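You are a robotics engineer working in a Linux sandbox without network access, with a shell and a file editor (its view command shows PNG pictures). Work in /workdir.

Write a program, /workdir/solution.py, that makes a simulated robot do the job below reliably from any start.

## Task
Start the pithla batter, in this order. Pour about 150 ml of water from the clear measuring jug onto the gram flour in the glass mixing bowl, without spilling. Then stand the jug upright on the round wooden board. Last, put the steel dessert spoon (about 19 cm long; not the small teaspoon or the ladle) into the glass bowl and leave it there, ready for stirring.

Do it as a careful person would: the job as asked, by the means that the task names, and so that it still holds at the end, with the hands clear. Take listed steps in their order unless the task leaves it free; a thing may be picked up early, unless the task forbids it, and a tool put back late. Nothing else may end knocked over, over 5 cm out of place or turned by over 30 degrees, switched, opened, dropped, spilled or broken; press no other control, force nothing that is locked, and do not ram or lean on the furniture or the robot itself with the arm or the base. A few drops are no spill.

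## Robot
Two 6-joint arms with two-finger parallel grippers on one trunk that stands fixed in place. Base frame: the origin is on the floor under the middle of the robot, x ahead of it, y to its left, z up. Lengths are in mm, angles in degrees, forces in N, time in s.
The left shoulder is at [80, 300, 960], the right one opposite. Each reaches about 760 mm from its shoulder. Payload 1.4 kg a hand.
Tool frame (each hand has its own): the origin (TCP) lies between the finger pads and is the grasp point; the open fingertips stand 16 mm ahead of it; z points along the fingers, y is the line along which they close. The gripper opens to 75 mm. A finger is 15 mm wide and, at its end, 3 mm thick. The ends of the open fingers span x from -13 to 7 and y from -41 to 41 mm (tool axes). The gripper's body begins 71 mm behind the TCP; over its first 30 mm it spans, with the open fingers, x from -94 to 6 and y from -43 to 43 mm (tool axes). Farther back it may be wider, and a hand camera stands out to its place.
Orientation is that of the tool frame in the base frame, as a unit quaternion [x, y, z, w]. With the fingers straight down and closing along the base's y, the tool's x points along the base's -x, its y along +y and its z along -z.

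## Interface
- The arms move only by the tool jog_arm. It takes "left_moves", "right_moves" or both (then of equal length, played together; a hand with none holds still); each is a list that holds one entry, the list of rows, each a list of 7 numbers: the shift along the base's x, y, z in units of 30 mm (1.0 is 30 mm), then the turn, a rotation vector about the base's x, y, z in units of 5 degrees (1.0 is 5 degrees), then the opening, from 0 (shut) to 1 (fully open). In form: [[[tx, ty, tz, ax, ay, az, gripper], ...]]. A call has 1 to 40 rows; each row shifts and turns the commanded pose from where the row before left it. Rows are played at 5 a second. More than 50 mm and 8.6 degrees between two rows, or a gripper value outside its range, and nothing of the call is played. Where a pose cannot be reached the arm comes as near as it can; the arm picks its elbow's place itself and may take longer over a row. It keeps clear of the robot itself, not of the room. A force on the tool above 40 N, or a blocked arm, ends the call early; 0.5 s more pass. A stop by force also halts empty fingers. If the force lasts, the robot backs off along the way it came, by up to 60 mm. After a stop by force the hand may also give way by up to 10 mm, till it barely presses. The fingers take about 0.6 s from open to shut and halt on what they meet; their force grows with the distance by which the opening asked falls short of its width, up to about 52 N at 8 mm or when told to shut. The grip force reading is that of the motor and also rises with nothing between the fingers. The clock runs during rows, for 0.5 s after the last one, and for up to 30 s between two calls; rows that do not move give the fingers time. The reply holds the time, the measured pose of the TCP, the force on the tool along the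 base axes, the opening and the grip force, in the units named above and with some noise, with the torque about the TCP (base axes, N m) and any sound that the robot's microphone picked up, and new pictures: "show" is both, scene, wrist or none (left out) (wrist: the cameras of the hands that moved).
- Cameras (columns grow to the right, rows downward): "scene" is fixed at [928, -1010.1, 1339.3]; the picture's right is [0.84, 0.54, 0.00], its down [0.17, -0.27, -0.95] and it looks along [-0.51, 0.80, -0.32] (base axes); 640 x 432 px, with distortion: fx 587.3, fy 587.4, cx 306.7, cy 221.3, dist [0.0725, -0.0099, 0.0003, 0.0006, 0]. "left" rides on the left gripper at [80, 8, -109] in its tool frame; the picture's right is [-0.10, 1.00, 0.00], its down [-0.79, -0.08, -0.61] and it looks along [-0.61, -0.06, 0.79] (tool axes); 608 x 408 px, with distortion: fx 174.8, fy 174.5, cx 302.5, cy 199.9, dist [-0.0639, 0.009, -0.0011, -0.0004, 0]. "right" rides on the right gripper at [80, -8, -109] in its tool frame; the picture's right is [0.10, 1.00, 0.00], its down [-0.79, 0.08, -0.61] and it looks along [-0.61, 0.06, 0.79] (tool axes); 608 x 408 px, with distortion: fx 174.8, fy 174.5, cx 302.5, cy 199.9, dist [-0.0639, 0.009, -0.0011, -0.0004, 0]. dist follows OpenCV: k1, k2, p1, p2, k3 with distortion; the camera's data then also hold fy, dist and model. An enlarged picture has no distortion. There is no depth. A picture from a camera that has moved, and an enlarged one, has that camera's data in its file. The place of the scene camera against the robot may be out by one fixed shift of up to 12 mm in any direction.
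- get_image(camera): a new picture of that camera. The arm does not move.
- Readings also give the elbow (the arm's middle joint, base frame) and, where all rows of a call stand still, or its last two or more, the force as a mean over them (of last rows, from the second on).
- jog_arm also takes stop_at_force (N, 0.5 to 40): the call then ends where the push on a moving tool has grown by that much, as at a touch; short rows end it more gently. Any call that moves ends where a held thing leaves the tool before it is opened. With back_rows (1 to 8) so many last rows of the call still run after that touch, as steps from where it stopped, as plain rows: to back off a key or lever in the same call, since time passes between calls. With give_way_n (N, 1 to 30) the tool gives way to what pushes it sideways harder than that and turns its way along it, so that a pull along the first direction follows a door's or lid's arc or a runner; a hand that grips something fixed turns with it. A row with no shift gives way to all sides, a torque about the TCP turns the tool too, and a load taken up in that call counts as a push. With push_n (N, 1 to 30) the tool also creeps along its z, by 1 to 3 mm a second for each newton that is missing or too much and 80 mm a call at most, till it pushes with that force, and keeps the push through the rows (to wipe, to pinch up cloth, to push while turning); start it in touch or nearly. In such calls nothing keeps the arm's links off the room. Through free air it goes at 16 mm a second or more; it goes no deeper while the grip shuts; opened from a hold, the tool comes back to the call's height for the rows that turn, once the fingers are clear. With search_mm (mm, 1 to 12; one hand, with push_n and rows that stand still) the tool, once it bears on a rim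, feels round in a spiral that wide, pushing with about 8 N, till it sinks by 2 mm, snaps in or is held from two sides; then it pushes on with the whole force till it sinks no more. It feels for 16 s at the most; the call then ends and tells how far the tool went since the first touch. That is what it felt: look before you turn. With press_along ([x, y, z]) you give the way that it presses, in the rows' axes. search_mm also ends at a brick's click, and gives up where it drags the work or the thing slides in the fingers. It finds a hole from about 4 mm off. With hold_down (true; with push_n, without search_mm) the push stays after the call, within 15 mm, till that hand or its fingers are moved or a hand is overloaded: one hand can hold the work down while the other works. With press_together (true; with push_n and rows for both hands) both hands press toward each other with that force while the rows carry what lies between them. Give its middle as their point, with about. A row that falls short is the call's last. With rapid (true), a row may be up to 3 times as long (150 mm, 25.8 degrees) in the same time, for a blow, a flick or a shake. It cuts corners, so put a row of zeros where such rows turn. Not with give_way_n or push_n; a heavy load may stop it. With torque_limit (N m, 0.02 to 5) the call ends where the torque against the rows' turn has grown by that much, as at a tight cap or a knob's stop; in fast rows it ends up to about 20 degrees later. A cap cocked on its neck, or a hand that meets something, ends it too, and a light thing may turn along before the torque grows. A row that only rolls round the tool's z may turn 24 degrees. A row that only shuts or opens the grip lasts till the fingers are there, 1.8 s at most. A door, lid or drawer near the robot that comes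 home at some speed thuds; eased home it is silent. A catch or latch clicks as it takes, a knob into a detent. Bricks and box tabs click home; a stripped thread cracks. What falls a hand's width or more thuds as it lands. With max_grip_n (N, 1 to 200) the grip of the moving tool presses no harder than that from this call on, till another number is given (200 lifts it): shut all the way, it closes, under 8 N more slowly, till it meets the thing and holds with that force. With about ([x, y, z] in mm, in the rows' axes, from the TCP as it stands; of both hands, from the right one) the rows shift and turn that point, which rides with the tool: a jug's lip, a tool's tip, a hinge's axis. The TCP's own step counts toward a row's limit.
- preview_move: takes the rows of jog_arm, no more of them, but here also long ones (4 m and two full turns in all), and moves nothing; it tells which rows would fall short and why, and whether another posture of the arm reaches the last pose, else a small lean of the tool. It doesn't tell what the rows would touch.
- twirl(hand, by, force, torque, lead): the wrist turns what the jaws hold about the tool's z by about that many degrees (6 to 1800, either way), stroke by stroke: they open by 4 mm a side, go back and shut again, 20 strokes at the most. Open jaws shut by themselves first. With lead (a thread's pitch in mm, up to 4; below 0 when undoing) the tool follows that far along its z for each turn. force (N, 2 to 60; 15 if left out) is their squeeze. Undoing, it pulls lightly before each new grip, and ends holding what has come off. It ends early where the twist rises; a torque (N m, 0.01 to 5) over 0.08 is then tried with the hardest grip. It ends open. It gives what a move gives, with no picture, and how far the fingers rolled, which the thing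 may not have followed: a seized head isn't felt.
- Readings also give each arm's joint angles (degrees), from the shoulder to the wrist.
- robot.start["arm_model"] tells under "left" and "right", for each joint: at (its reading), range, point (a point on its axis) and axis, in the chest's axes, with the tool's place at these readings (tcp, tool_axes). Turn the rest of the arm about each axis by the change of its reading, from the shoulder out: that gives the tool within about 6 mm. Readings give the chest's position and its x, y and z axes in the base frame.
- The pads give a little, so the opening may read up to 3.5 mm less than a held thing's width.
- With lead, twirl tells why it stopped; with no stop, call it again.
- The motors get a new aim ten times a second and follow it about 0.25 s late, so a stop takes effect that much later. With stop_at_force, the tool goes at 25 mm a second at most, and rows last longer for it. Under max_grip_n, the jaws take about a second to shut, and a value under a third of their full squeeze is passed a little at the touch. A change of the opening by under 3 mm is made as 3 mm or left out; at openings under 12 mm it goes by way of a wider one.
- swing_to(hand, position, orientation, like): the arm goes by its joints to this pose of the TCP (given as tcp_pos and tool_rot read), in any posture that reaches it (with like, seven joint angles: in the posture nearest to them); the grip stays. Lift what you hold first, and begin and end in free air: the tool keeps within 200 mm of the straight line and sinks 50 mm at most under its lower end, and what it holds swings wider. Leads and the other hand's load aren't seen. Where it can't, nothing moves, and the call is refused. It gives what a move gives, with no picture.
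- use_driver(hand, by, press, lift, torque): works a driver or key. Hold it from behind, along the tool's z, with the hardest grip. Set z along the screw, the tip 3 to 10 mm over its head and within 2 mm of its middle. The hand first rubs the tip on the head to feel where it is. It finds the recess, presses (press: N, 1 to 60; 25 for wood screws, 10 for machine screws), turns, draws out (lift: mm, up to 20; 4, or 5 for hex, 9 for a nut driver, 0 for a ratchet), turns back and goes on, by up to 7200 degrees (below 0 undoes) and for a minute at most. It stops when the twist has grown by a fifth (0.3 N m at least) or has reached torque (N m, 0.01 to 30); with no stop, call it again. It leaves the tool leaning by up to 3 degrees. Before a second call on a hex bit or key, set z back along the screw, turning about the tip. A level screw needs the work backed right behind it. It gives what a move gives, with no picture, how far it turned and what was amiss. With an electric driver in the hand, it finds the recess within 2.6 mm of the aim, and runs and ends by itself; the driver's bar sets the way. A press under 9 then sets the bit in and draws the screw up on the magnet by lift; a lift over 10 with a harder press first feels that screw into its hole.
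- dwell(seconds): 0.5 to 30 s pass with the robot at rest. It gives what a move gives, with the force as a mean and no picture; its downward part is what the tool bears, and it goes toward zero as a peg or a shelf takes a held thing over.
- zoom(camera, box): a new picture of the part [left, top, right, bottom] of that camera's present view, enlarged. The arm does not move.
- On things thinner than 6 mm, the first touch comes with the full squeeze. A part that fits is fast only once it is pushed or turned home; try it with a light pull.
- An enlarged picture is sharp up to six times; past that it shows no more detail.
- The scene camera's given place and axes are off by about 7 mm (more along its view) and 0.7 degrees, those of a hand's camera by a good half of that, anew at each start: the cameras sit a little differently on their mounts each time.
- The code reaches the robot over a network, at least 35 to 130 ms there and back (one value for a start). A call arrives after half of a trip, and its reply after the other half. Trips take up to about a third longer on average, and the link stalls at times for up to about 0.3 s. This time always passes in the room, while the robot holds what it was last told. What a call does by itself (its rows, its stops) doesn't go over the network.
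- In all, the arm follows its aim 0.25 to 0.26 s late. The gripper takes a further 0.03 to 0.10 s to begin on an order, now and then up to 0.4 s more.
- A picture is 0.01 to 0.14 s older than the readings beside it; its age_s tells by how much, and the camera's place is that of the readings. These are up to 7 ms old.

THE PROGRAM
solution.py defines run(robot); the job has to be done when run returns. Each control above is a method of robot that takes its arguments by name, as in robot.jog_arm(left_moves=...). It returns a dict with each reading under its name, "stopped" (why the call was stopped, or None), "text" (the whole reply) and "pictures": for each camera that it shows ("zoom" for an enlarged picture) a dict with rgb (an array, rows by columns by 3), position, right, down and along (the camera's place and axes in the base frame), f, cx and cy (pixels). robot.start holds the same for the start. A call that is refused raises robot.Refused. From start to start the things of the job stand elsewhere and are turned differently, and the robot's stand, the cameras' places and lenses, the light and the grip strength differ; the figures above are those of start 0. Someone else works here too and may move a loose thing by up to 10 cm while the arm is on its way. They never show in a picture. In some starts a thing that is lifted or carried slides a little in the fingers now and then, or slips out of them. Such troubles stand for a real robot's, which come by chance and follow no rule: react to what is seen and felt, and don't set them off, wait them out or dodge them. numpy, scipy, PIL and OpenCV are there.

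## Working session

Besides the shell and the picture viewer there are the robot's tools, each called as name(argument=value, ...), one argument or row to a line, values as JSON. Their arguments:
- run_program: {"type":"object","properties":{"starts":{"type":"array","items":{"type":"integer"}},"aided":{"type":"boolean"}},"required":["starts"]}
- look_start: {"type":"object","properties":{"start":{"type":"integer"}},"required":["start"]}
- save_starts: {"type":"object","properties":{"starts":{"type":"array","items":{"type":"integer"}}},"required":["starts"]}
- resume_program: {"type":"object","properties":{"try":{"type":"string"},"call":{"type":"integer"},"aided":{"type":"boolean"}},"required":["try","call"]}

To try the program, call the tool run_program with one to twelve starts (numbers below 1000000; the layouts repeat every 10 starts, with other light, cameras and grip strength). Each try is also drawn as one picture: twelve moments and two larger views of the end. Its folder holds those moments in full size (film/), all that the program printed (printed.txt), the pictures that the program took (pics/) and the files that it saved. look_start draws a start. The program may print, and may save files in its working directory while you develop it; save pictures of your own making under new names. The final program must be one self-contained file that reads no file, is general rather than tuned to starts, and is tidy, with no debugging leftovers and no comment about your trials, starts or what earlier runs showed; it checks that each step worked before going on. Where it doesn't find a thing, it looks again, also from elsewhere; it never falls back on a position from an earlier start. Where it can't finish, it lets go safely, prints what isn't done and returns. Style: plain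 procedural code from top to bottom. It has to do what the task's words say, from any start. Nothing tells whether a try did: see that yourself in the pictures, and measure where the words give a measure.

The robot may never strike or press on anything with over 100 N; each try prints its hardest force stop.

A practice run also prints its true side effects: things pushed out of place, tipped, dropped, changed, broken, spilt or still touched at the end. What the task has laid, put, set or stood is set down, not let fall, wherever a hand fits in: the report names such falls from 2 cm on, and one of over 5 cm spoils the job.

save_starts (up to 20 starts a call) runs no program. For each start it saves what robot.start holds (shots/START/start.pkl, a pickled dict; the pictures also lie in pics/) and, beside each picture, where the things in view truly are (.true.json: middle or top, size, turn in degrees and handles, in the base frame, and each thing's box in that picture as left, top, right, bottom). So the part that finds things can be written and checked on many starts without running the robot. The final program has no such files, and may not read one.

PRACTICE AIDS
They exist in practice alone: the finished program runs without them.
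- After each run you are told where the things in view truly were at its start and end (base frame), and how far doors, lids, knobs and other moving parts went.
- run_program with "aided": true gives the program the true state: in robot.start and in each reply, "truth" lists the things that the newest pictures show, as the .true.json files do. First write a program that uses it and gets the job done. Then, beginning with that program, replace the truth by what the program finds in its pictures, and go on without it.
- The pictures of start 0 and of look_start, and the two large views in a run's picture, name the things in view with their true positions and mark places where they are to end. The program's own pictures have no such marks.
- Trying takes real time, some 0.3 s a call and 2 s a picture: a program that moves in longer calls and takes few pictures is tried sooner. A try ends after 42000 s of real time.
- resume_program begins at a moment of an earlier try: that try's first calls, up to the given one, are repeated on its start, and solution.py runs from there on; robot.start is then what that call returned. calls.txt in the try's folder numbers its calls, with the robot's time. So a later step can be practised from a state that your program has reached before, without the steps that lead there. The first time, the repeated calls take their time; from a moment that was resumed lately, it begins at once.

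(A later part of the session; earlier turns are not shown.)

```bash
cd /workdir/dev; cat p0_base.py p2_arm.py
```

```text
import itertools

import cv2
import numpy as np
from scipy.spatial.transform import Rotation

UP = np.array([0.0, 0.0, 1.0])
COUNTER = 850.0
JUG_RIM, JUG_FLOOR = 144.0, 3.9
BOWL_RADIUS = 92.0
BOARD_TOP, BOARD_RADIUS = 22.0, 115.0
TICKS = (20.2, 36.0, 51.1, 65.9, 79.7, 93.2, 106.2, 119.0)  # heights of the scale's marks, 125 ml apart
SPOUT = np.array([-71.0, 0.0, JUG_RIM])
KEPT = (82, 146, 256, 363, 483, 595, 800)  # the millilitres that stay in the jug at these tilts
KEPT_TILT = (70.4, 66.5, 61.3, 56.5, 51.4, 46.4, 36.0)
ML_PER_DEGREE = 24.5  # of the tilt as the arm reads it
WANTED, ENOUGH = 150.0, 141.0
LOW, ALOFT = 35.0, 95.0  # heights of the carried jug: as a rule, and to clear the bowl
UPPER_ARM, FOREARM, WRIST, HAND, HAND_OFFSET, ELBOW_ZERO = 264.0, 252.2, 73.8, 166.6, 43.2, 13.76
JOINT_LOW = np.array([-148, -88, 2, -88, 2, -118.0])
JOINT_HIGH = np.array([173, 118, 175, 88, 178, 118.0])


# Geometry. A pose is a 4 x 4 matrix, or an array of them.

def unit(v):
    return v / np.linalg.norm(v, axis=-1, keepdims=True)


def shift(offset):
    offset = np.asarray(offset, float)
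    pose = np.tile(np.eye(4), offset.shape[:-1] + (1, 1))
    pose[..., :3, 3] = offset
    return pose


def turn(vector):
    """The rotation by a rotation vector in degrees."""
    vector = np.asarray(vector, float)
    pose = np.tile(np.eye(4), vector.shape[:-1] + (1, 1))
    pose[..., :3, :3] = Rotation.from_rotvec(np.radians(vector).reshape(-1, 3)).as_matrix().reshape(vector.shape + (3,))
    return pose


def about(axis, degrees):
    return turn(np.multiply.outer(degrees, np.eye(3)["xyz".index(axis)]))


def place_of(pose):
    return pose[..., :3, 3]


def carry_points(pose, points):
    return np.asarray(points, float) @ np.swapaxes(pose[..., :3, :3], -1, -2) + (place_of(pose)[:, None] if pose.ndim > 2 else place_of(pose))


def flat_distance(points, point):
    return np.linalg.norm((points - point)[..., :2], axis=-1)


def azimuth(vector):
    return np.degrees(np.arctan2(vector[..., 1], vector[..., 0]))


def heading(degrees):
    return about("z", degrees)[..., :3, 0]


def pointing(bearing, pitch):
    """The attitude of a hand whose fingers point toward a bearing, pitched below the horizontal."""
    return about("z", bearing) @ about("y", 90.0 + pitch)


def difference(start, end):
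    """The shift and the rotation vector in degrees that lead from one pose to another."""
    return place_of(end) - place_of(start), np.degrees(Rotation.from_matrix(end[:3, :3] @ start[:3, :3].T).as_rotvec())


def stepped(pose, offset, rotation):
    return shift(place_of(pose) + offset) @ turn(rotation) @ shift(-place_of(pose)) @ pose


def straight(start, end, step=25.0, step_turn=5.0):
    offset, rotation = difference(start, end)
    count = int(max(np.linalg.norm(offset) / step, np.linalg.norm(rotation) / step_turn)) + 1
    share = np.arange(1, count + 1)[:, None] / count
    return stepped(start, share * offset, share * rotation)


def joints_for(arm, pose):
    """The joint angles for a pose of the hand, and how many degrees they keep from a limit (below 0: out of reach)."""
    sign, fingers = arm["sign"], pose[..., :3, 2]
    wrist = place_of(pose) - HAND_OFFSET * pose[..., :3, 0] - HAND * fingers - arm["shoulder"]
    bearing = azimuth(wrist)
    ahead, normal = heading(bearing), heading(bearing + 90)
    pitch = np.arctan2(-fingers[..., 2], (fingers * ahead).sum(-1))
    out, up = np.hypot(wrist[..., 0], wrist[..., 1]) - 20 - WRIST * np.cos(pitch), wrist[..., 2] + WRIST * np.sin(pitch)
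    stretch = (out ** 2 + up ** 2 - UPPER_ARM ** 2 - FOREARM ** 2) / (2 * UPPER_ARM * FOREARM)
    bend = np.arccos(np.clip(stretch, -1, 1))
    lean = np.arctan2(out, up) - np.arctan2(FOREARM * np.sin(bend), UPPER_ARM + FOREARM * np.cos(bend))
    unrolled = np.cross(normal, np.cos(pitch)[..., None] * ahead - np.sin(pitch)[..., None] * UP)
    roll = np.arctan2((pose[..., :3, 0] * np.cross(fingers, unrolled)).sum(-1), (pose[..., :3, 0] * unrolled).sum(-1))
    sideways = np.arcsin(np.clip((fingers * normal).sum(-1), -1, 1))
    joints = np.degrees(np.stack([-sign * np.radians(bearing), lean, bend, pitch - lean - bend, sign * sideways, -sign * roll], -1))
    joints += [0, 0, ELBOW_ZERO, 90 - ELBOW_ZERO, 90, 0]
    room = np.minimum(joints - JOINT_LOW, JOINT_HIGH - joints).min(-1)
    return joints, np.minimum(room, np.where(stretch < 1, 0.5 * np.degrees(bend), 100 * (1 - stretch)))


def pose_for(arm, joints):
    sign, (swing, lean, elbow, wrist, sideways, roll) = arm["sign"], np.moveaxis(joints, -1, 0)
    return (shift(arm["shoulder"]) @ about("z", -sign * swing) @ shift([20, 0, 0]) @ about("y", lean) @ shift([0, 0, UPPER_ARM])
            @ about("y", elbow - ELBOW_ZERO) @ shift([0, 0, FOREARM]) @ about("y", wrist + ELBOW_ZERO) @ shift([0, 0, WRIST])
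            @ about("x", -sign * (sideways - 90)) @ about("z", -sign * roll) @ shift([HAND_OFFSET, 0, HAND]))


# The arms. Poses are true ones unless they are called read.

def new_arm(robot, side):
    sign = 1 if side == "left" else -1
    return {"robot": robot, "side": side, "sign": sign, "reply": robot.start, "opening": 1.0, "held": None, "grasp": np.eye(4),
            "shoulder": np.array(robot.start["chest position"]) + [60, 300 * sign, 0], "eye": np.array([80, 8 * sign, -109.0]),
            "mount": np.zeros(3), "slack": np.zeros(4), "doubt": 9.0 * np.eye(4)}


def reading(arm, name):
    return np.array(arm["reply"][arm["side"] + "_" + name], float)


def grip_width(arm):
    return float(reading(arm, "grip_width"))


def read_pose(arm):
    return shift(reading(arm, "tcp_pos")) @ turn(Rotation.from_quat(reading(arm, "tool_rot")).as_rotvec(degrees=True))


def slack_axes(arm, pose):
    """The four axes about which the joints' slack turns the hand away from its reading."""
    normal, fingers = heading(90 - arm["sign"] * joints_for(arm, pose)[0][..., 0]), pose[..., :3, 2]
    return np.stack(np.broadcast_arrays(UP, normal, unit(np.cross(normal, fingers)), fingers), -1)


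def turn_about_eye(arm, pose, rotation):
    eye = place_of(pose @ shift(arm["eye"]))
    return shift(eye) @ turn(rotation) @ shift(-eye) @ pose


def hand_pose(arm):
    return turn_about_eye(arm, read_pose(arm), slack_axes(arm, read_pose(arm)) @ arm["slack"])


def as_read(arm, pose):
    """What the readings show when the hand is truly at this pose."""
    read = pose
    for _ in range(2):
        read = turn_about_eye(arm, pose, -slack_axes(arm, read) @ arm["slack"])
    return read


def room_at(arm, pose):
    return joints_for(arm, as_read(arm, pose))[1]


def play(arm, read_poses, still=0, **options):
    """Plays rows from the present reading through these read poses, then rows that stand still."""
    if len(read_poses) and joints_for(arm, read_poses[-1])[0][2] < ELBOW_ZERO + 4:
        raise RuntimeError(f"the {arm['side']} arm could not reach so far")
    way = [read_pose(arm)]
    for pose in read_poses:
        way.extend(straight(way[-1], pose, 45, 8))
    steps = [difference(a, b) for a, b in zip(way, way[1:])] + [(np.zeros(3), np.zeros(3))] * still
    rows = [(offset / 30).tolist() + (rotation / 5).tolist() + [arm["opening"]] for offset, rotation in steps]
    for first in range(0, len(rows), 40):
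        arm["reply"] = arm["robot"].jog_arm(**{arm["side"] + "_moves": [rows[first:first + 40]]}, **options)
        if arm["held"] and grip_width(arm) < 0.7:
            lost, arm["held"] = arm["held"], None
            raise RuntimeError(f"the {lost} slipped out of the fingers")
        if arm["reply"]["stopped"]:
            raise RuntimeError(f"the {arm['side']} arm was stopped: {arm['reply']['stopped']}")


def move(arm, pose, step=25.0, step_turn=5.0):
    play(arm, straight(read_pose(arm), as_read(arm, pose), step, step_turn))


def bend_elbow(arm):
    """Frees an arm whose elbow has gone through straight, which jogging cannot undo."""
    if reading(arm, "joint angles")[3] < ELBOW_ZERO + 4:
        pose = shift(40 * UP - 70 * heading(azimuth(place_of(read_pose(arm)) - arm["shoulder"]))) @ read_pose(arm)
        arm["reply"] = arm["robot"].swing_to(hand=arm["side"], position=place_of(pose).tolist(), like=np.insert(joints_for(arm, pose)[0], 2, 0).tolist(),
                                             orientation=Rotation.from_matrix(pose[:3, :3]).as_quat().tolist())


def swing(arm, pose, step=35.0, step_turn=7.0):
    """Goes to a pose by the joints, so that all of the way is in reach."""
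    start, end = joints_for(arm, read_pose(arm))[0], joints_for(arm, as_read(arm, pose))[0]
    fine = pose_for(arm, start + np.linspace(0, 1, 21)[:, None] * (end - start))
    count = int(20 * np.max([np.linalg.norm(difference(a, b), axis=1) / [step, step_turn] for a, b in zip(fine, fine[1:])])) + 1
    play(arm, pose_for(arm, start + np.linspace(0, 1, count + 1)[1:, None] * (end - start)))


def settle(arm, pose, near, near_turn, most=50.0):
    """Corrects the soft arm's lag until the hand is at the pose; gives up rather than aim more than most beyond it."""
    added = np.zeros(3)
    for _ in range(6):
        offset, rotation = difference(hand_pose(arm), pose)
        if np.linalg.norm(offset) < near and np.linalg.norm(rotation) < near_turn:
            return
        added += offset
        if np.linalg.norm(added) > most:
            raise RuntimeError(f"the {arm['side']} hand was held back")
        move(arm, pose, 10, 2.5)


def touch_down(arm, depth, press):
    """Lowers the hand, by depth at the most, until it has stood still while its aim sank by press. Gives whether it did."""
    heights, count = [read_pose(arm)[2, 3]], round(press / 3)
    while heights[0] - heights[-1] < depth and len(heights) < depth:
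        play(arm, [shift(-3 * UP) @ read_pose(arm)])
        heights.append(read_pose(arm)[2, 3])
        if "out of reach" in arm["reply"]["text"]:
            break
        if len(heights) > count + 2 and heights[-1 - count] - heights[-1] < 0.2 * press:
            return True
    return False


def grip(arm, opening):
    arm["opening"] = opening
    play(arm, [], still=4)
    return grip_width(arm)


def lifted(pose, height):
    """The pose raised by this height, in the way that the fingers lean."""
    closing = pose[..., :3, 1]
    way = UP - closing * closing[..., 2:]
    return shift(height * way / np.maximum(way[..., 2:], 0.6)) @ pose


def raised(arm, pose, height):
    """The pose lifted, and drawn toward the robot as far as the arm's reach asks for."""
    pulls = np.arange(0, 151, 15.0)
    trials = shift(np.outer(pulls, [-1, 0, 0])) @ lifted(pose, height)
    return trials[np.argmax(np.minimum(room_at(arm, trials), 14) - pulls / 100)]


def home(arm):
    return shift([310, 280 * arm["sign"], 1150]) @ pointing(-10 * arm["sign"], 52)


def go_home(arm):
    pose = hand_pose(arm)
    if pose[2, 3] < 1040:
        move(arm, raised(arm, pose, 1060 - pose[2, 3]))
    arm["opening"] = 1.0
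    swing(arm, home(arm))


def look(arm):
    """The hand camera's wide view. The straight lines of the room in it also renew the estimate of the joints' slack."""
    play(arm, [], still=1, show="wrist")
    picture = arm["reply"]["pictures"][arm["side"]]
    axes = slack_axes(arm, read_pose(arm))
    rotation, sureness = room_turn(picture, np.radians(axes @ arm["slack"]))
    noise = np.linalg.inv(sureness * np.radians(1) ** 2 + 1e-3 * np.eye(3)) + 0.02 * np.eye(3)
    doubt = arm["doubt"] + 0.5 * np.eye(4)
    gain = doubt @ axes.T @ np.linalg.inv(axes @ doubt @ axes.T + noise)
    arm["slack"] = arm["slack"] + gain @ (np.degrees(rotation) - axes @ arm["slack"])
    arm["doubt"] = doubt - gain @ axes @ doubt
    camera = shift(picture["position"] + hand_pose(arm)[:3, :3] @ arm["mount"]) @ turn(axes @ arm["slack"])
    camera[:3, :3] = camera[:3, :3] @ np.stack([picture["right"], picture["down"], picture["along"]], 1)
    return make_view(picture, camera)


def enlarge(arm, view, points):
    """An enlarged view of the part of the wide view that shows these points."""
    size, pixels = np.array(view["rgb"].shape[1::-1]), project(view, points)
    low, high = pixels.min(0).clip(0, size), pixels.max(0).clip(0, size)
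    half = size / 2 * np.clip(((high - low + 12) / size).max(), 0.17, 1)
    middle = np.clip((low + high) / 2, half, size - half)
    box = np.concatenate([middle - half, middle + half]).round().astype(int).tolist()
    camera = shift(view["eye"])
    camera[:3, :3] = view["axes"]
    return make_view(arm["robot"].zoom(camera=arm["side"], box=box)["pictures"]["zoom"], camera)


def check_mount(arm):
    """Corrects the camera's place on the hand by where it shows the open fingers. Gives whether it does show them."""
    wide, hand = look(arm), hand_pose(arm)
    view = enlarge(arm, wide, carry_points(hand, [[6, -66, -50], [6, 66, -50], [6, 0, 30]]))
    seen, match = fit_outline(view, finger_outline, hand, (6, 4, 6, 0, 0, 0), (6, 4, 3, 2, 1.5, 1, 0.7, 0.5, 0.5))
    if match > 0.5:
        arm["mount"] = arm["mount"] + (place_of(hand) - place_of(seen)) @ hand[:3, :3]
    return match > 0.5
```

```bash
cd /workdir/dev; cat p4_jug.py
```

```text
# The jug. It is held by its wall, with one finger inside the rim.

def rim_grasp(angle, way):
    """The hand's pose in the jug's frame: at this angle from the handle, the fingers pointing along the rim one way or the other."""
    return shift(55 * heading(angle) + 123 * UP) @ pointing(angle + 88 * way, 40) @ about("z", 2.5 * way)


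def rim_grasps():
    """All grasps clear of spout and handle. The first is the one to pour with: the camera then faces the scale."""
    return np.array([rim_grasp(angle * way, way) for way in (1, -1) for angle in (-38, -53, -68, -83, -98, -113, 80, 93, 106, 120)])


def before_grasp(pose):
    """Where the open hand waits, up and back from a rim grasp."""
    return shift(56 * UP - 30 * heading(azimuth(pose[..., :3, 2]))) @ pose


def strain(room):
    """The cost of working this close to the arm's limits, where handling the jug once more costs 1."""
    return (np.maximum(22 - room, 0) / 10) ** 2 + 20 * (room < 4)


def grasp_cost(arm, poses):
    aloft = np.max([room_at(arm, shift([-pull, 0, ALOFT]) @ poses) for pull in (0, 60, 120)], 0)
    return strain(np.min([room_at(arm, poses), room_at(arm, before_grasp(poses)), room_at(arm, shift(30 * UP) @ poses), aloft + 4], 0))


def pouring(bowl, bearing, tilt):
    """The jug's pose when tilted toward a bearing: the spout over the bowl's middle, the wall just clear of its rim."""
    short = np.interp(tilt, (30, 45, 52), (75, 22, 10))
    height = np.interp(tilt, (30, 40, 50, 60, 70, 80), (200, 178, 150, 131, 117, 110))
    return shift([bowl[0], bowl[1], COUNTER + height]) @ about("z", bearing + 180) @ shift([short, 0, 0]) @ about("y", -tilt) @ shift(-SPOUT)


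def pour_bearing(arm, grasp, bowl, left, missing):
    """The direction to pour in, and its cost. The arm has to keep off its limits, and the weight must not hang far beyond the wrist."""
    bearings = np.arange(60, 166, 5.0)
    tilts = np.linspace(35, np.interp(left - missing, KEPT, KEPT_TILT) + 2.5, 5)
    room = np.min([room_at(arm, pouring(bowl, bearings, tilt) @ grasp) for tilt in tilts], 0)
    jugs = pouring(bowl, bearings, 52)
    wrists = place_of(jugs @ grasp @ shift([-HAND_OFFSET, 0, -HAND]))
    overhang = ((place_of(jugs @ shift([-8, 0, 50])) - wrists) * heading(azimuth(wrists - arm["shoulder"]))).sum(1)
    costs = strain(room) + (np.maximum(overhang + 0.42 * left - 305, 0) / 25) ** 2 + ((bearings - 100) / 70) ** 2
    return bearings[costs.argmin()], costs.min()


def gaps(things, jugs):
    """How far the upright jug keeps from the bowl and from the board at each of these poses."""
    bowl, board, middle, handle = things["bowl"], things["board"], place_of(jugs), place_of(jugs @ shift([95, 0, 0]))
    return (np.minimum(flat_distance(middle, bowl) - 58, flat_distance(handle, bowl) - 12) - BOWL_RADIUS,
            np.minimum(flat_distance(middle, board) - 52, flat_distance(handle, board)) - BOARD_RADIUS)


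def stands(things):
    """Poses in which the jug may be stood: on the board, and on the free counter between bowl and board.
    Gives them with their costs, and with which of them are on the board."""
    bowl, board, jug = things["bowl"], things["board"], place_of(things["jug"])
    on_line = bowl + np.outer(np.arange(175, 400, 25.0), unit((board - bowl) * [1, 1, 0]))
    places = np.concatenate([[board], on_line, [jug], (on_line + jug) / 2]) * [1, 1, 0] + COUNTER * UP
    places[0, 2] += BOARD_TOP
    poses = (shift(places)[:, None] @ about("z", np.arange(0, 360, 12.0))).reshape(-1, 4, 4)
    (from_bowl, from_board), on_board = gaps(things, poses), poses[:, 2, 3] > COUNTER
    gap = np.minimum(from_bowl, np.where(on_board, 40, from_board + 10))
    handle_to_the_back = np.maximum(poses[:, 0, 0] - 0.4, 0)
    return poses, (np.maximum(40 - gap, 0) / 30) ** 2 + 20 * (gap < 18) + (handle_to_the_back / 0.3) ** 2, on_board


def plan(arms, things, poured):
    """Costs to the end of the jug's part: for each arm and grasp as the jug stands now, and for each stand that it may be put in.
    Also tells for which arms the first grasp is for pouring."""
    grasps, (poses, squeeze, on_board) = rim_grasps(), stands(things)
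    there = np.array([grasp_cost(arm, poses @ grasps[:, None]) for arm in arms])
    here = np.array([grasp_cost(arm, things["jug"] @ grasps) for arm in arms])
    rest = np.where(on_board, 0, np.inf)
    for _ in range(2):
        onward = 1 + (there + squeeze + rest).min(2)
        rest = np.minimum(rest, (there + onward[..., None]).min((0, 1)))
    onward = 1 + (there + squeeze + rest).min(2)
    pours = np.zeros(onward.shape, bool)
    if not poured:
        to_pour = onward[:, 0] + [max(pour_bearing(arm, grasps[0], things["bowl"], full, WANTED)[1] for full in (320, 450)) for arm in arms]
        rest = np.where(on_board, np.inf, (there[:, 0] + to_pour[:, None]).min(0))
        onward = 1 + (there + squeeze + rest).min(2)
        pours[:, 0] = to_pour <= onward[:, 0]
        onward[:, 0] = np.minimum(onward[:, 0], to_pour)
    which, grasp = np.unravel_index((here + onward).argmin(), here.shape)
    return {"arm": which, "grasp": grasps[grasp], "pours": pours[which, grasp], "cost": (here + onward).min(),
            "stands": poses, "rest": squeeze + rest, "on_board": on_board}


def see_jug(arm, expected):
    """The pose of the standing jug, from close by."""
    wide = look(arm)
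    jug, match = follow_jug(enlarge(arm, wide, place_outline(wide, jug_outline, expected)[0]), expected, 70 * UP, (9, 9, 5, 0.3, 0.3, 5))
    if match < 0.4 or flat_distance(place_of(jug), place_of(expected)) > 28:
        raise RuntimeError("the jug was not where it was expected")
    return jug


def in_hand(arm):
    return hand_pose(arm) @ np.linalg.inv(arm["grasp"])


def held_jug(arm):
    """Looks at the jug in the hand and, if it shows well, renews the grasp, as it may have slid. Gives the view, or else None."""
    wide = look(arm)
    view = enlarge(arm, wide, place_outline(wide, jug_outline, in_hand(arm))[0])
    jug, match = best_of(follow_jug(view, in_hand(arm) @ shift(-slid * UP), place_of(arm["grasp"]), (3, 3, 4, 4, 4, 5.0)) for slid in (0, 8))
    if match < 0.47:
        return None
    arm["grasp"] = np.linalg.inv(jug) @ hand_pose(arm)
    return view


def pick_jug(arm, jug, grasp):
    arm["opening"] = 0.7
    swing(arm, raised(arm, before_grasp(jug @ grasp), 45))
    jug = see_jug(arm, jug)
    move(arm, before_grasp(jug @ grasp), 15)
    settle(arm, before_grasp(jug @ grasp), 4, 1.5)
    jug = see_jug(arm, jug)
    move(arm, jug @ grasp, 10)
    settle(arm, jug @ grasp, 2.5, 1, 25)
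    if not 3 < grip(arm, 0.0) < 10:
        raise RuntimeError("the fingers did not close on the jug's wall")
    arm.update(held="jug", grasp=grasp, stand=jug)
    move(arm, shift(35 * UP) @ jug @ grasp, 7)
    held_jug(arm)


def hold_jug(arm, height):
    """Brings the jug upright to a height over its stand."""
    end = raised(arm, arm["stand"] @ arm["grasp"], height)
    play(arm, as_read(arm, straight(in_hand(arm), end @ np.linalg.inv(arm["grasp"]), 14, 3.5) @ arm["grasp"]))
    settle(arm, end, 6, 2)


def low_way(things, start, end):
    """A way for the jug between two stands, just clear of counter and board, with the handle kept off what lies at the back."""
    way = np.concatenate([[start], straight(start, end, 14, 3.5)])
    back = way[:, 0, 3] + np.maximum(107 * way[:, 0, 0], 58)
    way[:, 0, 3] -= np.maximum(back - np.linspace(back[0], back[-1], len(way)), 0)
    way[:, 2, 3] = COUNTER + LOW + np.interp(gaps(things, way)[1], (20, 70), (BOARD_TOP, 0))
    return way


def carry_jug(arm, things, stand):
    """Takes the jug over another stand: low, so that a slip does little harm, unless the bowl is in the way."""
    way = low_way(things, arm["stand"], stand)
    if gaps(things, way)[0].min() > 20 and room_at(arm, way @ arm["grasp"]).min() > 6:
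        hold_jug(arm, way[0, 2, 3] - arm["stand"][2, 3])
        for leg in np.array_split(way, len(way) // 8 + 1):
            play(arm, as_read(arm, leg @ arm["grasp"]))
    else:
        hold_jug(arm, ALOFT)
        arm["stand"] = stand
        hold_jug(arm, ALOFT)
    arm["stand"] = stand
    hold_jug(arm, LOW)


def bring_jug(arms, arm, watcher, things, poured):
    """Brings the jug over the best stand, and on to another if the board or the bowl has been moved meanwhile."""
    for legs in range(5):
        if not any([has_moved(watcher, things, name) for name in ("board", "bowl")]) and legs:
            return
        step = plan(arms, things, poured)
        carry_jug(arm, things, step["stands"][np.argmin(grasp_cost(arm, step["stands"] @ arm["grasp"]) + step["rest"])])
    raise RuntimeError("the board and the bowl would not stay in their places")


def set_jug_down(arm):
    held_jug(arm)
    settle(arm, shift(20 * UP) @ arm["stand"] @ arm["grasp"], 4, 1)
    if not touch_down(arm, 45, 15):
        raise RuntimeError("the jug met nothing to stand on")
    arm["held"] = None
    grip(arm, 0.6)
    move(arm, before_grasp(hand_pose(arm)), 10)


def measure_water(arm):
    """The middle one of three readings of the scale."""
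    amounts = []
    for _ in range(6):
        play(arm, [], still=4)
        view = held_jug(arm)
        amounts += water_in(view, in_hand(arm)) if view else []
        if len(amounts) == 3:
            return np.median(amounts)
    raise RuntimeError("the water line could not be read")


def tilt_of(jug):
    return np.degrees(np.arccos(jug[2, 2]))


def read_tilt(arm):
    """The jug's tilt by the joints' readings alone: it is some degrees off, but by the same amount while the jug doesn't slide."""
    return tilt_of(read_pose(arm) @ np.linalg.inv(rim_grasps()[0]))


def tilt_beyond_reading(arm):
    held_jug(arm)
    return tilt_of(in_hand(arm)) - read_tilt(arm)


def hold_of(arm):
    """How the jug sits in the fingers. The grip narrows as the curved wall slides out of it."""
    return np.array([arm["grasp"][2, 3], grip_width(arm)])


def has_slid(arm, hold):
    return (np.abs(hold_of(arm) - hold) > [4.5, 0.15]).any()


def creep(arm, aim, goal):
    """Tips the jug in small steps up to a read tilt, unless it slides."""
    hold = hold_of(arm)
    for _ in range(40):
        missing, tilt = goal - read_tilt(arm), tilt_of(in_hand(arm))
        if missing < 0.15 or has_slid(arm, hold):
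            break
        play(arm, [aim(tilt + np.clip(missing / 2, 0.25, 1.5)) @ np.linalg.inv(aim(tilt)) @ read_pose(arm)])


def tip_jug(arm, watcher, things, bearing, left, missing, before):
    """Tips the jug over the bowl, lets it run and brings it back. With the tilt and hold of the stage before, it pours all
    that is missing; going by the pictures alone, it stays short of that. Gives the tilt and hold of this stage, or None."""
    def aim(tilt):
        return pouring(things["bowl"], bearing, tilt) @ arm["grasp"]

    first, last = np.interp([left, left - missing + min(35, 0.55 * missing)], KEPT, KEPT_TILT) - [5, 0]
    swing(arm, aim(35), 14, 3.5)
    try:
        for tilt in np.linspace(35, first, 4)[1:]:
            move(arm, aim(tilt), 8, 2)
        beyond = tilt_beyond_reading(arm)
        settle(arm, aim(first), 5, 1)
        if has_moved(watcher, dict(things), "bowl"):
            return None
        if before and not has_slid(arm, before["hold"]):
            goal = before["tilt"] + missing / ML_PER_DEGREE
        else:
            for short in (2.5, 1.0):
                creep(arm, aim, 0.15 * read_tilt(arm) + 0.85 * (last - short - beyond))
                beyond = max(beyond, tilt_beyond_reading(arm))
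            goal = 0.15 * read_tilt(arm) + 0.85 * (last - beyond)
        hold = hold_of(arm)
        creep(arm, aim, goal)
        play(arm, [], still=18)
        return {"tilt": read_tilt(arm), "hold": hold}
    finally:
        if arm["held"]:
            play(arm, [as_read(arm, aim(tilt)) for tilt in np.linspace(tilt_of(in_hand(arm)), 35, 12)[1:]])
            swing(arm, raised(arm, arm["stand"] @ arm["grasp"], ALOFT), 14, 3.5)


def pour(arm, watcher, things, water):
    """Pours in stages and reads the scale in between. Stops early, for a new grasp, if the jug has slid too far."""
    before = None
    hold_jug(arm, ALOFT)
    for stage in range(7):
        left = measure_water(arm)
        water["poured"] = water.setdefault("full", left) - left
        if water["poured"] >= ENOUGH or stage == 6 or (stage and (arm["grasp"][2, 3] > 138 or grip_width(arm) < 4.2)):
            return
        if has_moved(watcher, things, "bowl") or not before or has_slid(arm, before["hold"]):
            before, (bearing, cost) = None, pour_bearing(arm, arm["grasp"], things["bowl"], left, WANTED - water["poured"])
            if cost > 20:
                return
        before = tip_jug(arm, watcher, things, bearing, left, WANTED - water["poured"], before)


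def handle_jug(arms, things, water):
    """Takes the jug up once: to pour, to stand it on the board, or to stand it so that one of these can be done.
    Gives whether the jug's part was already finished."""
    things["board"] = place_of(find(arms, "board", {}, things.get("board")))
    things["bowl"] = place_of(find(arms[::-1], "bowl", {}, things.get("bowl")))
    things["jug"] = find(arms, "jug", things)
    if water["poured"] >= ENOUGH and flat_distance(place_of(things["jug"]), things["board"]) < 50:
        return True
    step = plan(arms, things, water["poured"] >= ENOUGH)
    arm, watcher = arms[step["arm"]], arms[1 - step["arm"]]
    if step["pours"]:
        seen = spot(arm, "bowl", things["bowl"], 132, 132, {})
        things["bowl"] = things["bowl"] if seen is None else place_of(seen)
    pick_jug(arm, things["jug"], step["grasp"])
    if step["pours"]:
        pour(arm, watcher, things, water)
    bring_jug(arms, arm, watcher, things, water["poured"] >= ENOUGH)
    set_jug_down(arm)
    go_home(arm)
    return False
```

```bash
cd /workdir/dev; cat p3_find.py
```

```text
# Finding the things. Each finder gives the best pose among some places on the counter, and how well it matches.

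def places_in(view, middle, half_x, half_y, others):
    """A grid of places on the counter as far as the view shows them: on top of the board and off the bowl, if those are among the others."""
    x, y = np.meshgrid(np.arange(-half_x, half_x + 1, 4.0), np.arange(-half_y, half_y + 1, 4.0))
    places = np.stack([x.ravel() + middle[0], y.ravel() + middle[1], np.full(x.size, COUNTER)], 1)
    if "board" in others:
        places[flat_distance(places, others["board"]) < BOARD_RADIUS, 2] += BOARD_TOP
    if "bowl" in others:
        places = places[flat_distance(places, others["bowl"]) > 115]
    pixels = project(view, places + 30 * UP)
    return places[((pixels > 0) & (pixels < view["rgb"].shape[1::-1])).all(1)]


def facing_eye(view, places):
    """For each place, the transposed frame whose x points to the camera."""
    return about("z", -azimuth(view["eye"] - places))[..., :3, :3]


def round_match(view, outline, places, blur):
    """How well a round thing's outline matches when it stands at each of the places."""
    middle, frames = places.mean(0), facing_eye(view, places)
    shape = outline(facing_eye(view, middle) @ (view["eye"] - middle))
    edges = blurred(view["edges"], blur * pixels_per_mm(view, middle))
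    return outline_match(view, places[:, None] + shape[:, 0] @ frames, shape[:, 1] @ frames, edges).mean(1)


def contrast(view, image, places, inner, outer):
    """By what share the image is brighter at the inner points round each place than at the outer ones."""
    frames = facing_eye(view, places)
    high, low = (sample(image, project(view, places[:, None] + points[:, 0] @ frames)).mean(1) for points in (inner, outer))
    return (high - low) / (high + low + 20)


def lightness(view):
    return blurred(view["rgb"].astype(np.float32).mean(2), 1.0)


def best_round(view, outline, places, scores, count, apart):
    trials = shift(places[best_places(places, scores, count, apart)])
    return best_of(fit_outline(view, outline, pose, (8, 8, 4, 0.3, 0.3, 0), (3, 2, 1.5, 1, 0.7)) for pose in trials)


def board_in(view, places):
    colour = blurred(view["rgb"].astype(np.float32), 1.0)
    wood = np.maximum(colour[..., 0] - colour[..., 2], 0)
    filled = np.minimum(contrast(view, wood, places, arc(95, BOARD_TOP, count=16), arc(150, 0, count=16)) / 0.4, 1)
    scores = round_match(view, board_outline, places, 2.0) + filled
    pose, match = best_round(view, board_outline, places, scores, 2, 10)
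    return pose, match * filled[scores.argmax()]


def bowl_in(view, places):
    flour = contrast(view, lightness(view), places, arc(38, 22, 80, 280, 12), arc(70, 55, 110, 250, 12))
    filled = np.minimum(flour / 0.2, 1)
    scores = round_match(view, bowl_outline, places, 2.0) + 0.5 * filled
    pose, match = best_round(view, bowl_outline, places, scores, 3, 6)
    return pose, match * filled[scores.argmax()]


def fit_spoon(view, pose, freedom, widths):
    return best_of(fit_outline(view, lambda eye: spoon_outline(eye, face), pose, freedom, widths) for face in (1, -1))


def spoon_in(view, places):
    """Starts from where a map of the counter is bright along the spoon's length and dark all round it."""
    corner, turns, scores = places.min(0), about("z", np.arange(0, 360, 3.0)), []
    x, y = np.meshgrid(*(np.arange(-190, size + 191, 2.0) for size in np.ptp(places, axis=0)[:2]), indexing="ij")
    light = sample(np.log(lightness(view) + 10), project(view, corner + np.dstack([x, y, np.full(x.shape, 10)])))
    light, (rows, cols) = cv2.dilate(light, np.ones((3, 3), np.uint8)), np.array(x.shape) - 190
    for way in turns:
        marks = np.rint(spoon_marks() @ way[:2, :2].T / 2).astype(int) + 95
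        pairs = np.array([[light[i:i + rows:2, j:j + cols:2] for i, j in pair] for pair in marks])
        bright = np.clip((pairs[:, 0] - pairs[:, 1]) / 0.6, 0, 1)
        sides = np.minimum(bright[:8], bright[8:16])
        scores.append(0.45 * sides[:6].mean(0) + 0.2 * sides[6:].mean(0) + 0.25 * bright[16:18].min(0) + 0.1 * bright[18])
    row, col, _ = np.rint((places - corner) / 4).astype(int).T
    scores, fits = np.array(scores)[:, row, col], []
    for k in best_places(places, scores.max(0), 4, 10):
        pose, match = fit_spoon(view, shift(places[k]) @ turns[scores[:, k].argmax()], (8, 8, 4, 5, 0.5, 4), (3, 2, 1.5, 1, 0.7))
        fits.append((pose, match * scores[:, k].max() ** 2))
    return best_of(fits)


def handle_on_rim(view, bowl):
    """How well both edges of the spoon's handle show, leaning from the flour over the bowl's rim in any direction."""
    bowl, _ = bowl_in(view, places_in(view, bowl, 24, 24, {}))
    rim = np.array([arc(radius, height, count=180)[:, 0] for radius in range(76, 95, 2) for height in (74, 78, 82)])
    cv2.polylines(view["edges"], project(view, carry_points(bowl, rim)).astype(np.int32), True, (0, 0), 3)
    rests = np.array([shift([along, across, 15]) @ about("y", np.degrees(np.arctan2(66, along + np.sqrt(80 ** 2 - across ** 2))) - 2.7)
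                      for along in range(-16, 41, 8) for across in range(-24, 25, 6)])
    trials = (bowl @ about("z", np.arange(0, 360, 2.0))[:, None] @ rests).reshape(-1, 4, 4)
    edges, matches = blurred(view["edges"], 0.4 * pixels_per_mm(view, place_of(bowl))), []
    for trial in trials[np.argsort(-cloud_match(view, handle_outline(None), trials, 0.7))[:12]]:
        pose, _ = fit_outline(view, handle_outline, trial, (3, 4, 4, 10, 2, 3), (2, 1.5, 1, 0.7))
        matches.append(outline_match(view, *place_outline(view, handle_outline, pose), edges).reshape(2, -1).min(0).mean())
    return max(matches)


def jug_in(view, places):
    """The jug by its round outline alone; the pose says nothing of its handle yet."""
    return best_round(view, jug_round, places, round_match(view, jug_round, places, 1.8), 6, 10)


def redness(view):
    """Thin red print, 0 to 1."""
    image = blurred(view["rgb"].astype(np.float32), 1.0)
    red = (image[..., 0] - image[..., 1] - np.maximum(image[..., 1] - image[..., 2], 0)) / (image.sum(2) + 60)
    return np.clip((np.minimum(red, cv2.morphologyEx(red, cv2.MORPH_TOPHAT, np.ones((11, 11), np.uint8))) - 0.008) / 0.03, 0, 1)


def turned_jug(view, pose, turns):
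    """The jug turned by whichever of these angles its spout, handle and red scale speak for, and the lead over unlike angles."""
    scale, fits, votes = pixels_per_mm(view, carry_points(pose, 70 * UP)), [], []
    edges = blurred(view["edges"], 0.5 * scale)
    red = blurred(cv2.dilate(redness(view), np.ones((max(int(4 * scale) | 1, 3), 3), np.uint8)), 0.7 * scale)
    for trial in pose @ about("z", turns):
        trial, _ = fit_outline(view, lambda eye: np.concatenate([jug_rim(), jug_body(eye, 10)]), trial, (3, 3, 3, 0.3, 0.3, 0), (1.5, 0.8))
        match = outline_match(view, *place_outline(view, lambda eye: np.concatenate([jug_rim(), jug_handle(eye)]), trial), edges)
        printed = sample(red, project(view, carry_points(trial, jug_print()))).mean()
        fits.append(trial)
        votes.append(2 * match[:72].mean() + 0.5 * match[31:41].mean() + match[72:].mean() + 2 * printed)
    best = np.argmax(votes)
    unlike = np.abs((turns - turns[best] + 180) % 360 - 180) > 25
    return fits[best], votes[best] - np.max(votes, where=unlike, initial=0)


def follow_jug(view, pose, pivot, freedom):
    """The jug near where it is expected, and how well its outline matches. Tries a cloud of poses, shifted and turned about a pivot,
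    and narrows it round those that fit the edges and the red scale best."""
    def moved(steps):
        return pose @ shift(pivot + steps[..., :3]) @ turn(steps[..., 3:]) @ shift(-pivot)

    scale, dice = pixels_per_mm(view, carry_points(pose, 70 * UP)), np.random.default_rng(0)
    from_red = cv2.distanceTransform((redness(view) < 0.5).astype(np.uint8), cv2.DIST_L2, 3) / scale
    middle, spread = np.zeros(6), np.diag(np.square(freedom))
    for blur in np.geomspace(3.5, 0.3, 12):
        steps = dice.multivariate_normal(middle, spread, 400)
        trials = moved(steps)
        red = sample(np.exp(-0.3 * (from_red / blur) ** 2).astype(np.float32), project(view, carry_points(trials, jug_print())))
        shape = jug_outline(carry_points(np.linalg.inv(moved(middle)), view["eye"]))
        best = steps[np.argsort(-cloud_match(view, shape, trials, blur) - 0.5 * red.mean(1))[:32]]
        middle, spread = best.mean(0), 1.4 * np.cov(best.T)
    return moved(middle), outline_match(view, *place_outline(view, jug_outline, moved(middle))).mean()


def water_in(view, jug):
    """The millilitres in the upright jug, by the water line against the scale, in a list that is empty if the line doesn't show."""
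    levels = np.arange(10, 110, 0.2)
    lines = water_line(levels, jug[2, :3])
    match = outline_match(view, carry_points(jug, lines[..., 0, :]), lines[..., 1, :] @ jug[:3, :3].T).mean(1)
    match = np.convolve(match, np.array([1, 2, 3, 4, 3, 2, 1]) / 16, "same")
    return [np.interp(levels[match.argmax()], (JUG_FLOOR,) + TICKS, 125 * np.arange(9))] if match.max() > 0.38 else []


def around(pose, radius, height):
    """Points on an upright cylinder round a thing."""
    return carry_points(pose, np.concatenate([arc(radius, 0.0, count=12), arc(radius, height, count=12)])[:, 0])


def spot(arm, name, middle, half_x, half_y, others, share=1.0):
    """Looks for a thing from where the hand is: guesses in the wide view, each checked in an enlarged one. Gives its pose or None.
    A share of the usual match will do where the thing may be partly hidden."""
    finder, enough, radius, height = {"board": (board_in, 0.7, 135, 22), "bowl": (bowl_in, 0.55, 115, 80),
                                      "jug": (jug_in, 0.52, 115, 144), "spoon": (spoon_in, 0.72, 170, 15)}[name]
    wide, best = look(arm), (None, 0.0, None)
    places = places_in(wide, middle, half_x, half_y, others)
    for _ in range(3):
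        if len(places) < 10 or best[1] > enough:
            break
        guess, _ = finder(wide, places)
        view = enlarge(arm, wide, around(guess, radius, height))
        near = places_in(view, place_of(guess), 20, 20, others)
        if len(near):
            best = best_of([best, finder(view, near) + (view,)])
        places = places[flat_distance(places, place_of(guess)) > 40]
    pose, match, view = best
    if match <= share * enough:
        return None
    pose, lead = turned_jug(view, pose, np.arange(0, 360, 4.0)) if name == "jug" else (pose, 1)
    return pose if lead > 0.3 else None


def viewpoint(arm, target, aside):
    """A pose from which the hand's camera looks down at a target, from so many degrees to the side of the shoulder."""
    bearing = azimuth(target - arm["shoulder"]) + aside
    eyes = target - np.outer(np.arange(380, 700, 20.0), pointing(bearing, 45)[:3, 2])
    eyes[:, 2] = np.minimum(eyes[:, 2], 1200)
    trials = shift(eyes) @ pointing(bearing, 58) @ shift(-arm["eye"])
    room = np.where(arm["sign"] * trials[:, 1, 3] > -60, room_at(arm, trials), 0)
    return trials[np.argmax(room > 10)] if room.max() > 10 else home(arm)


def find(arms, name, others, last=None):
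    """Searches for a thing from the hands' home, first round where it was last seen, then all over the counter and from other places.
    The hands end at home."""
    for arm in arms if last is not None else []:
        pose = spot(arm, name, last, 132, 132, others, 0.8)
        if pose is not None:
            return pose
    for across, aside in ((None, 0), (450, -25), (60, 0), (330, 0), (100, 25), (250, -45)):
        for arm in arms:
            if across is not None:
                swing(arm, viewpoint(arm, np.array([530, across * arm["sign"], COUNTER]), aside * arm["sign"]))
            pose = spot(arm, name, (540, 180 * arm["sign"]), 220, 580, others)
            if across is not None:
                go_home(arm)
            if pose is not None:
                return pose
    raise RuntimeError(f"the {name} was not found")


def has_moved(watcher, things, name):
    """Has a hand look whether the bowl or the board has been moved, and notes its new place."""
    seen = spot(watcher, name, things[name], 132, 132, {}, 0.7)
    moved = seen is not None and flat_distance(place_of(seen), things[name]) > 35
    if moved:
        things[name] = place_of(seen)
    return moved
```

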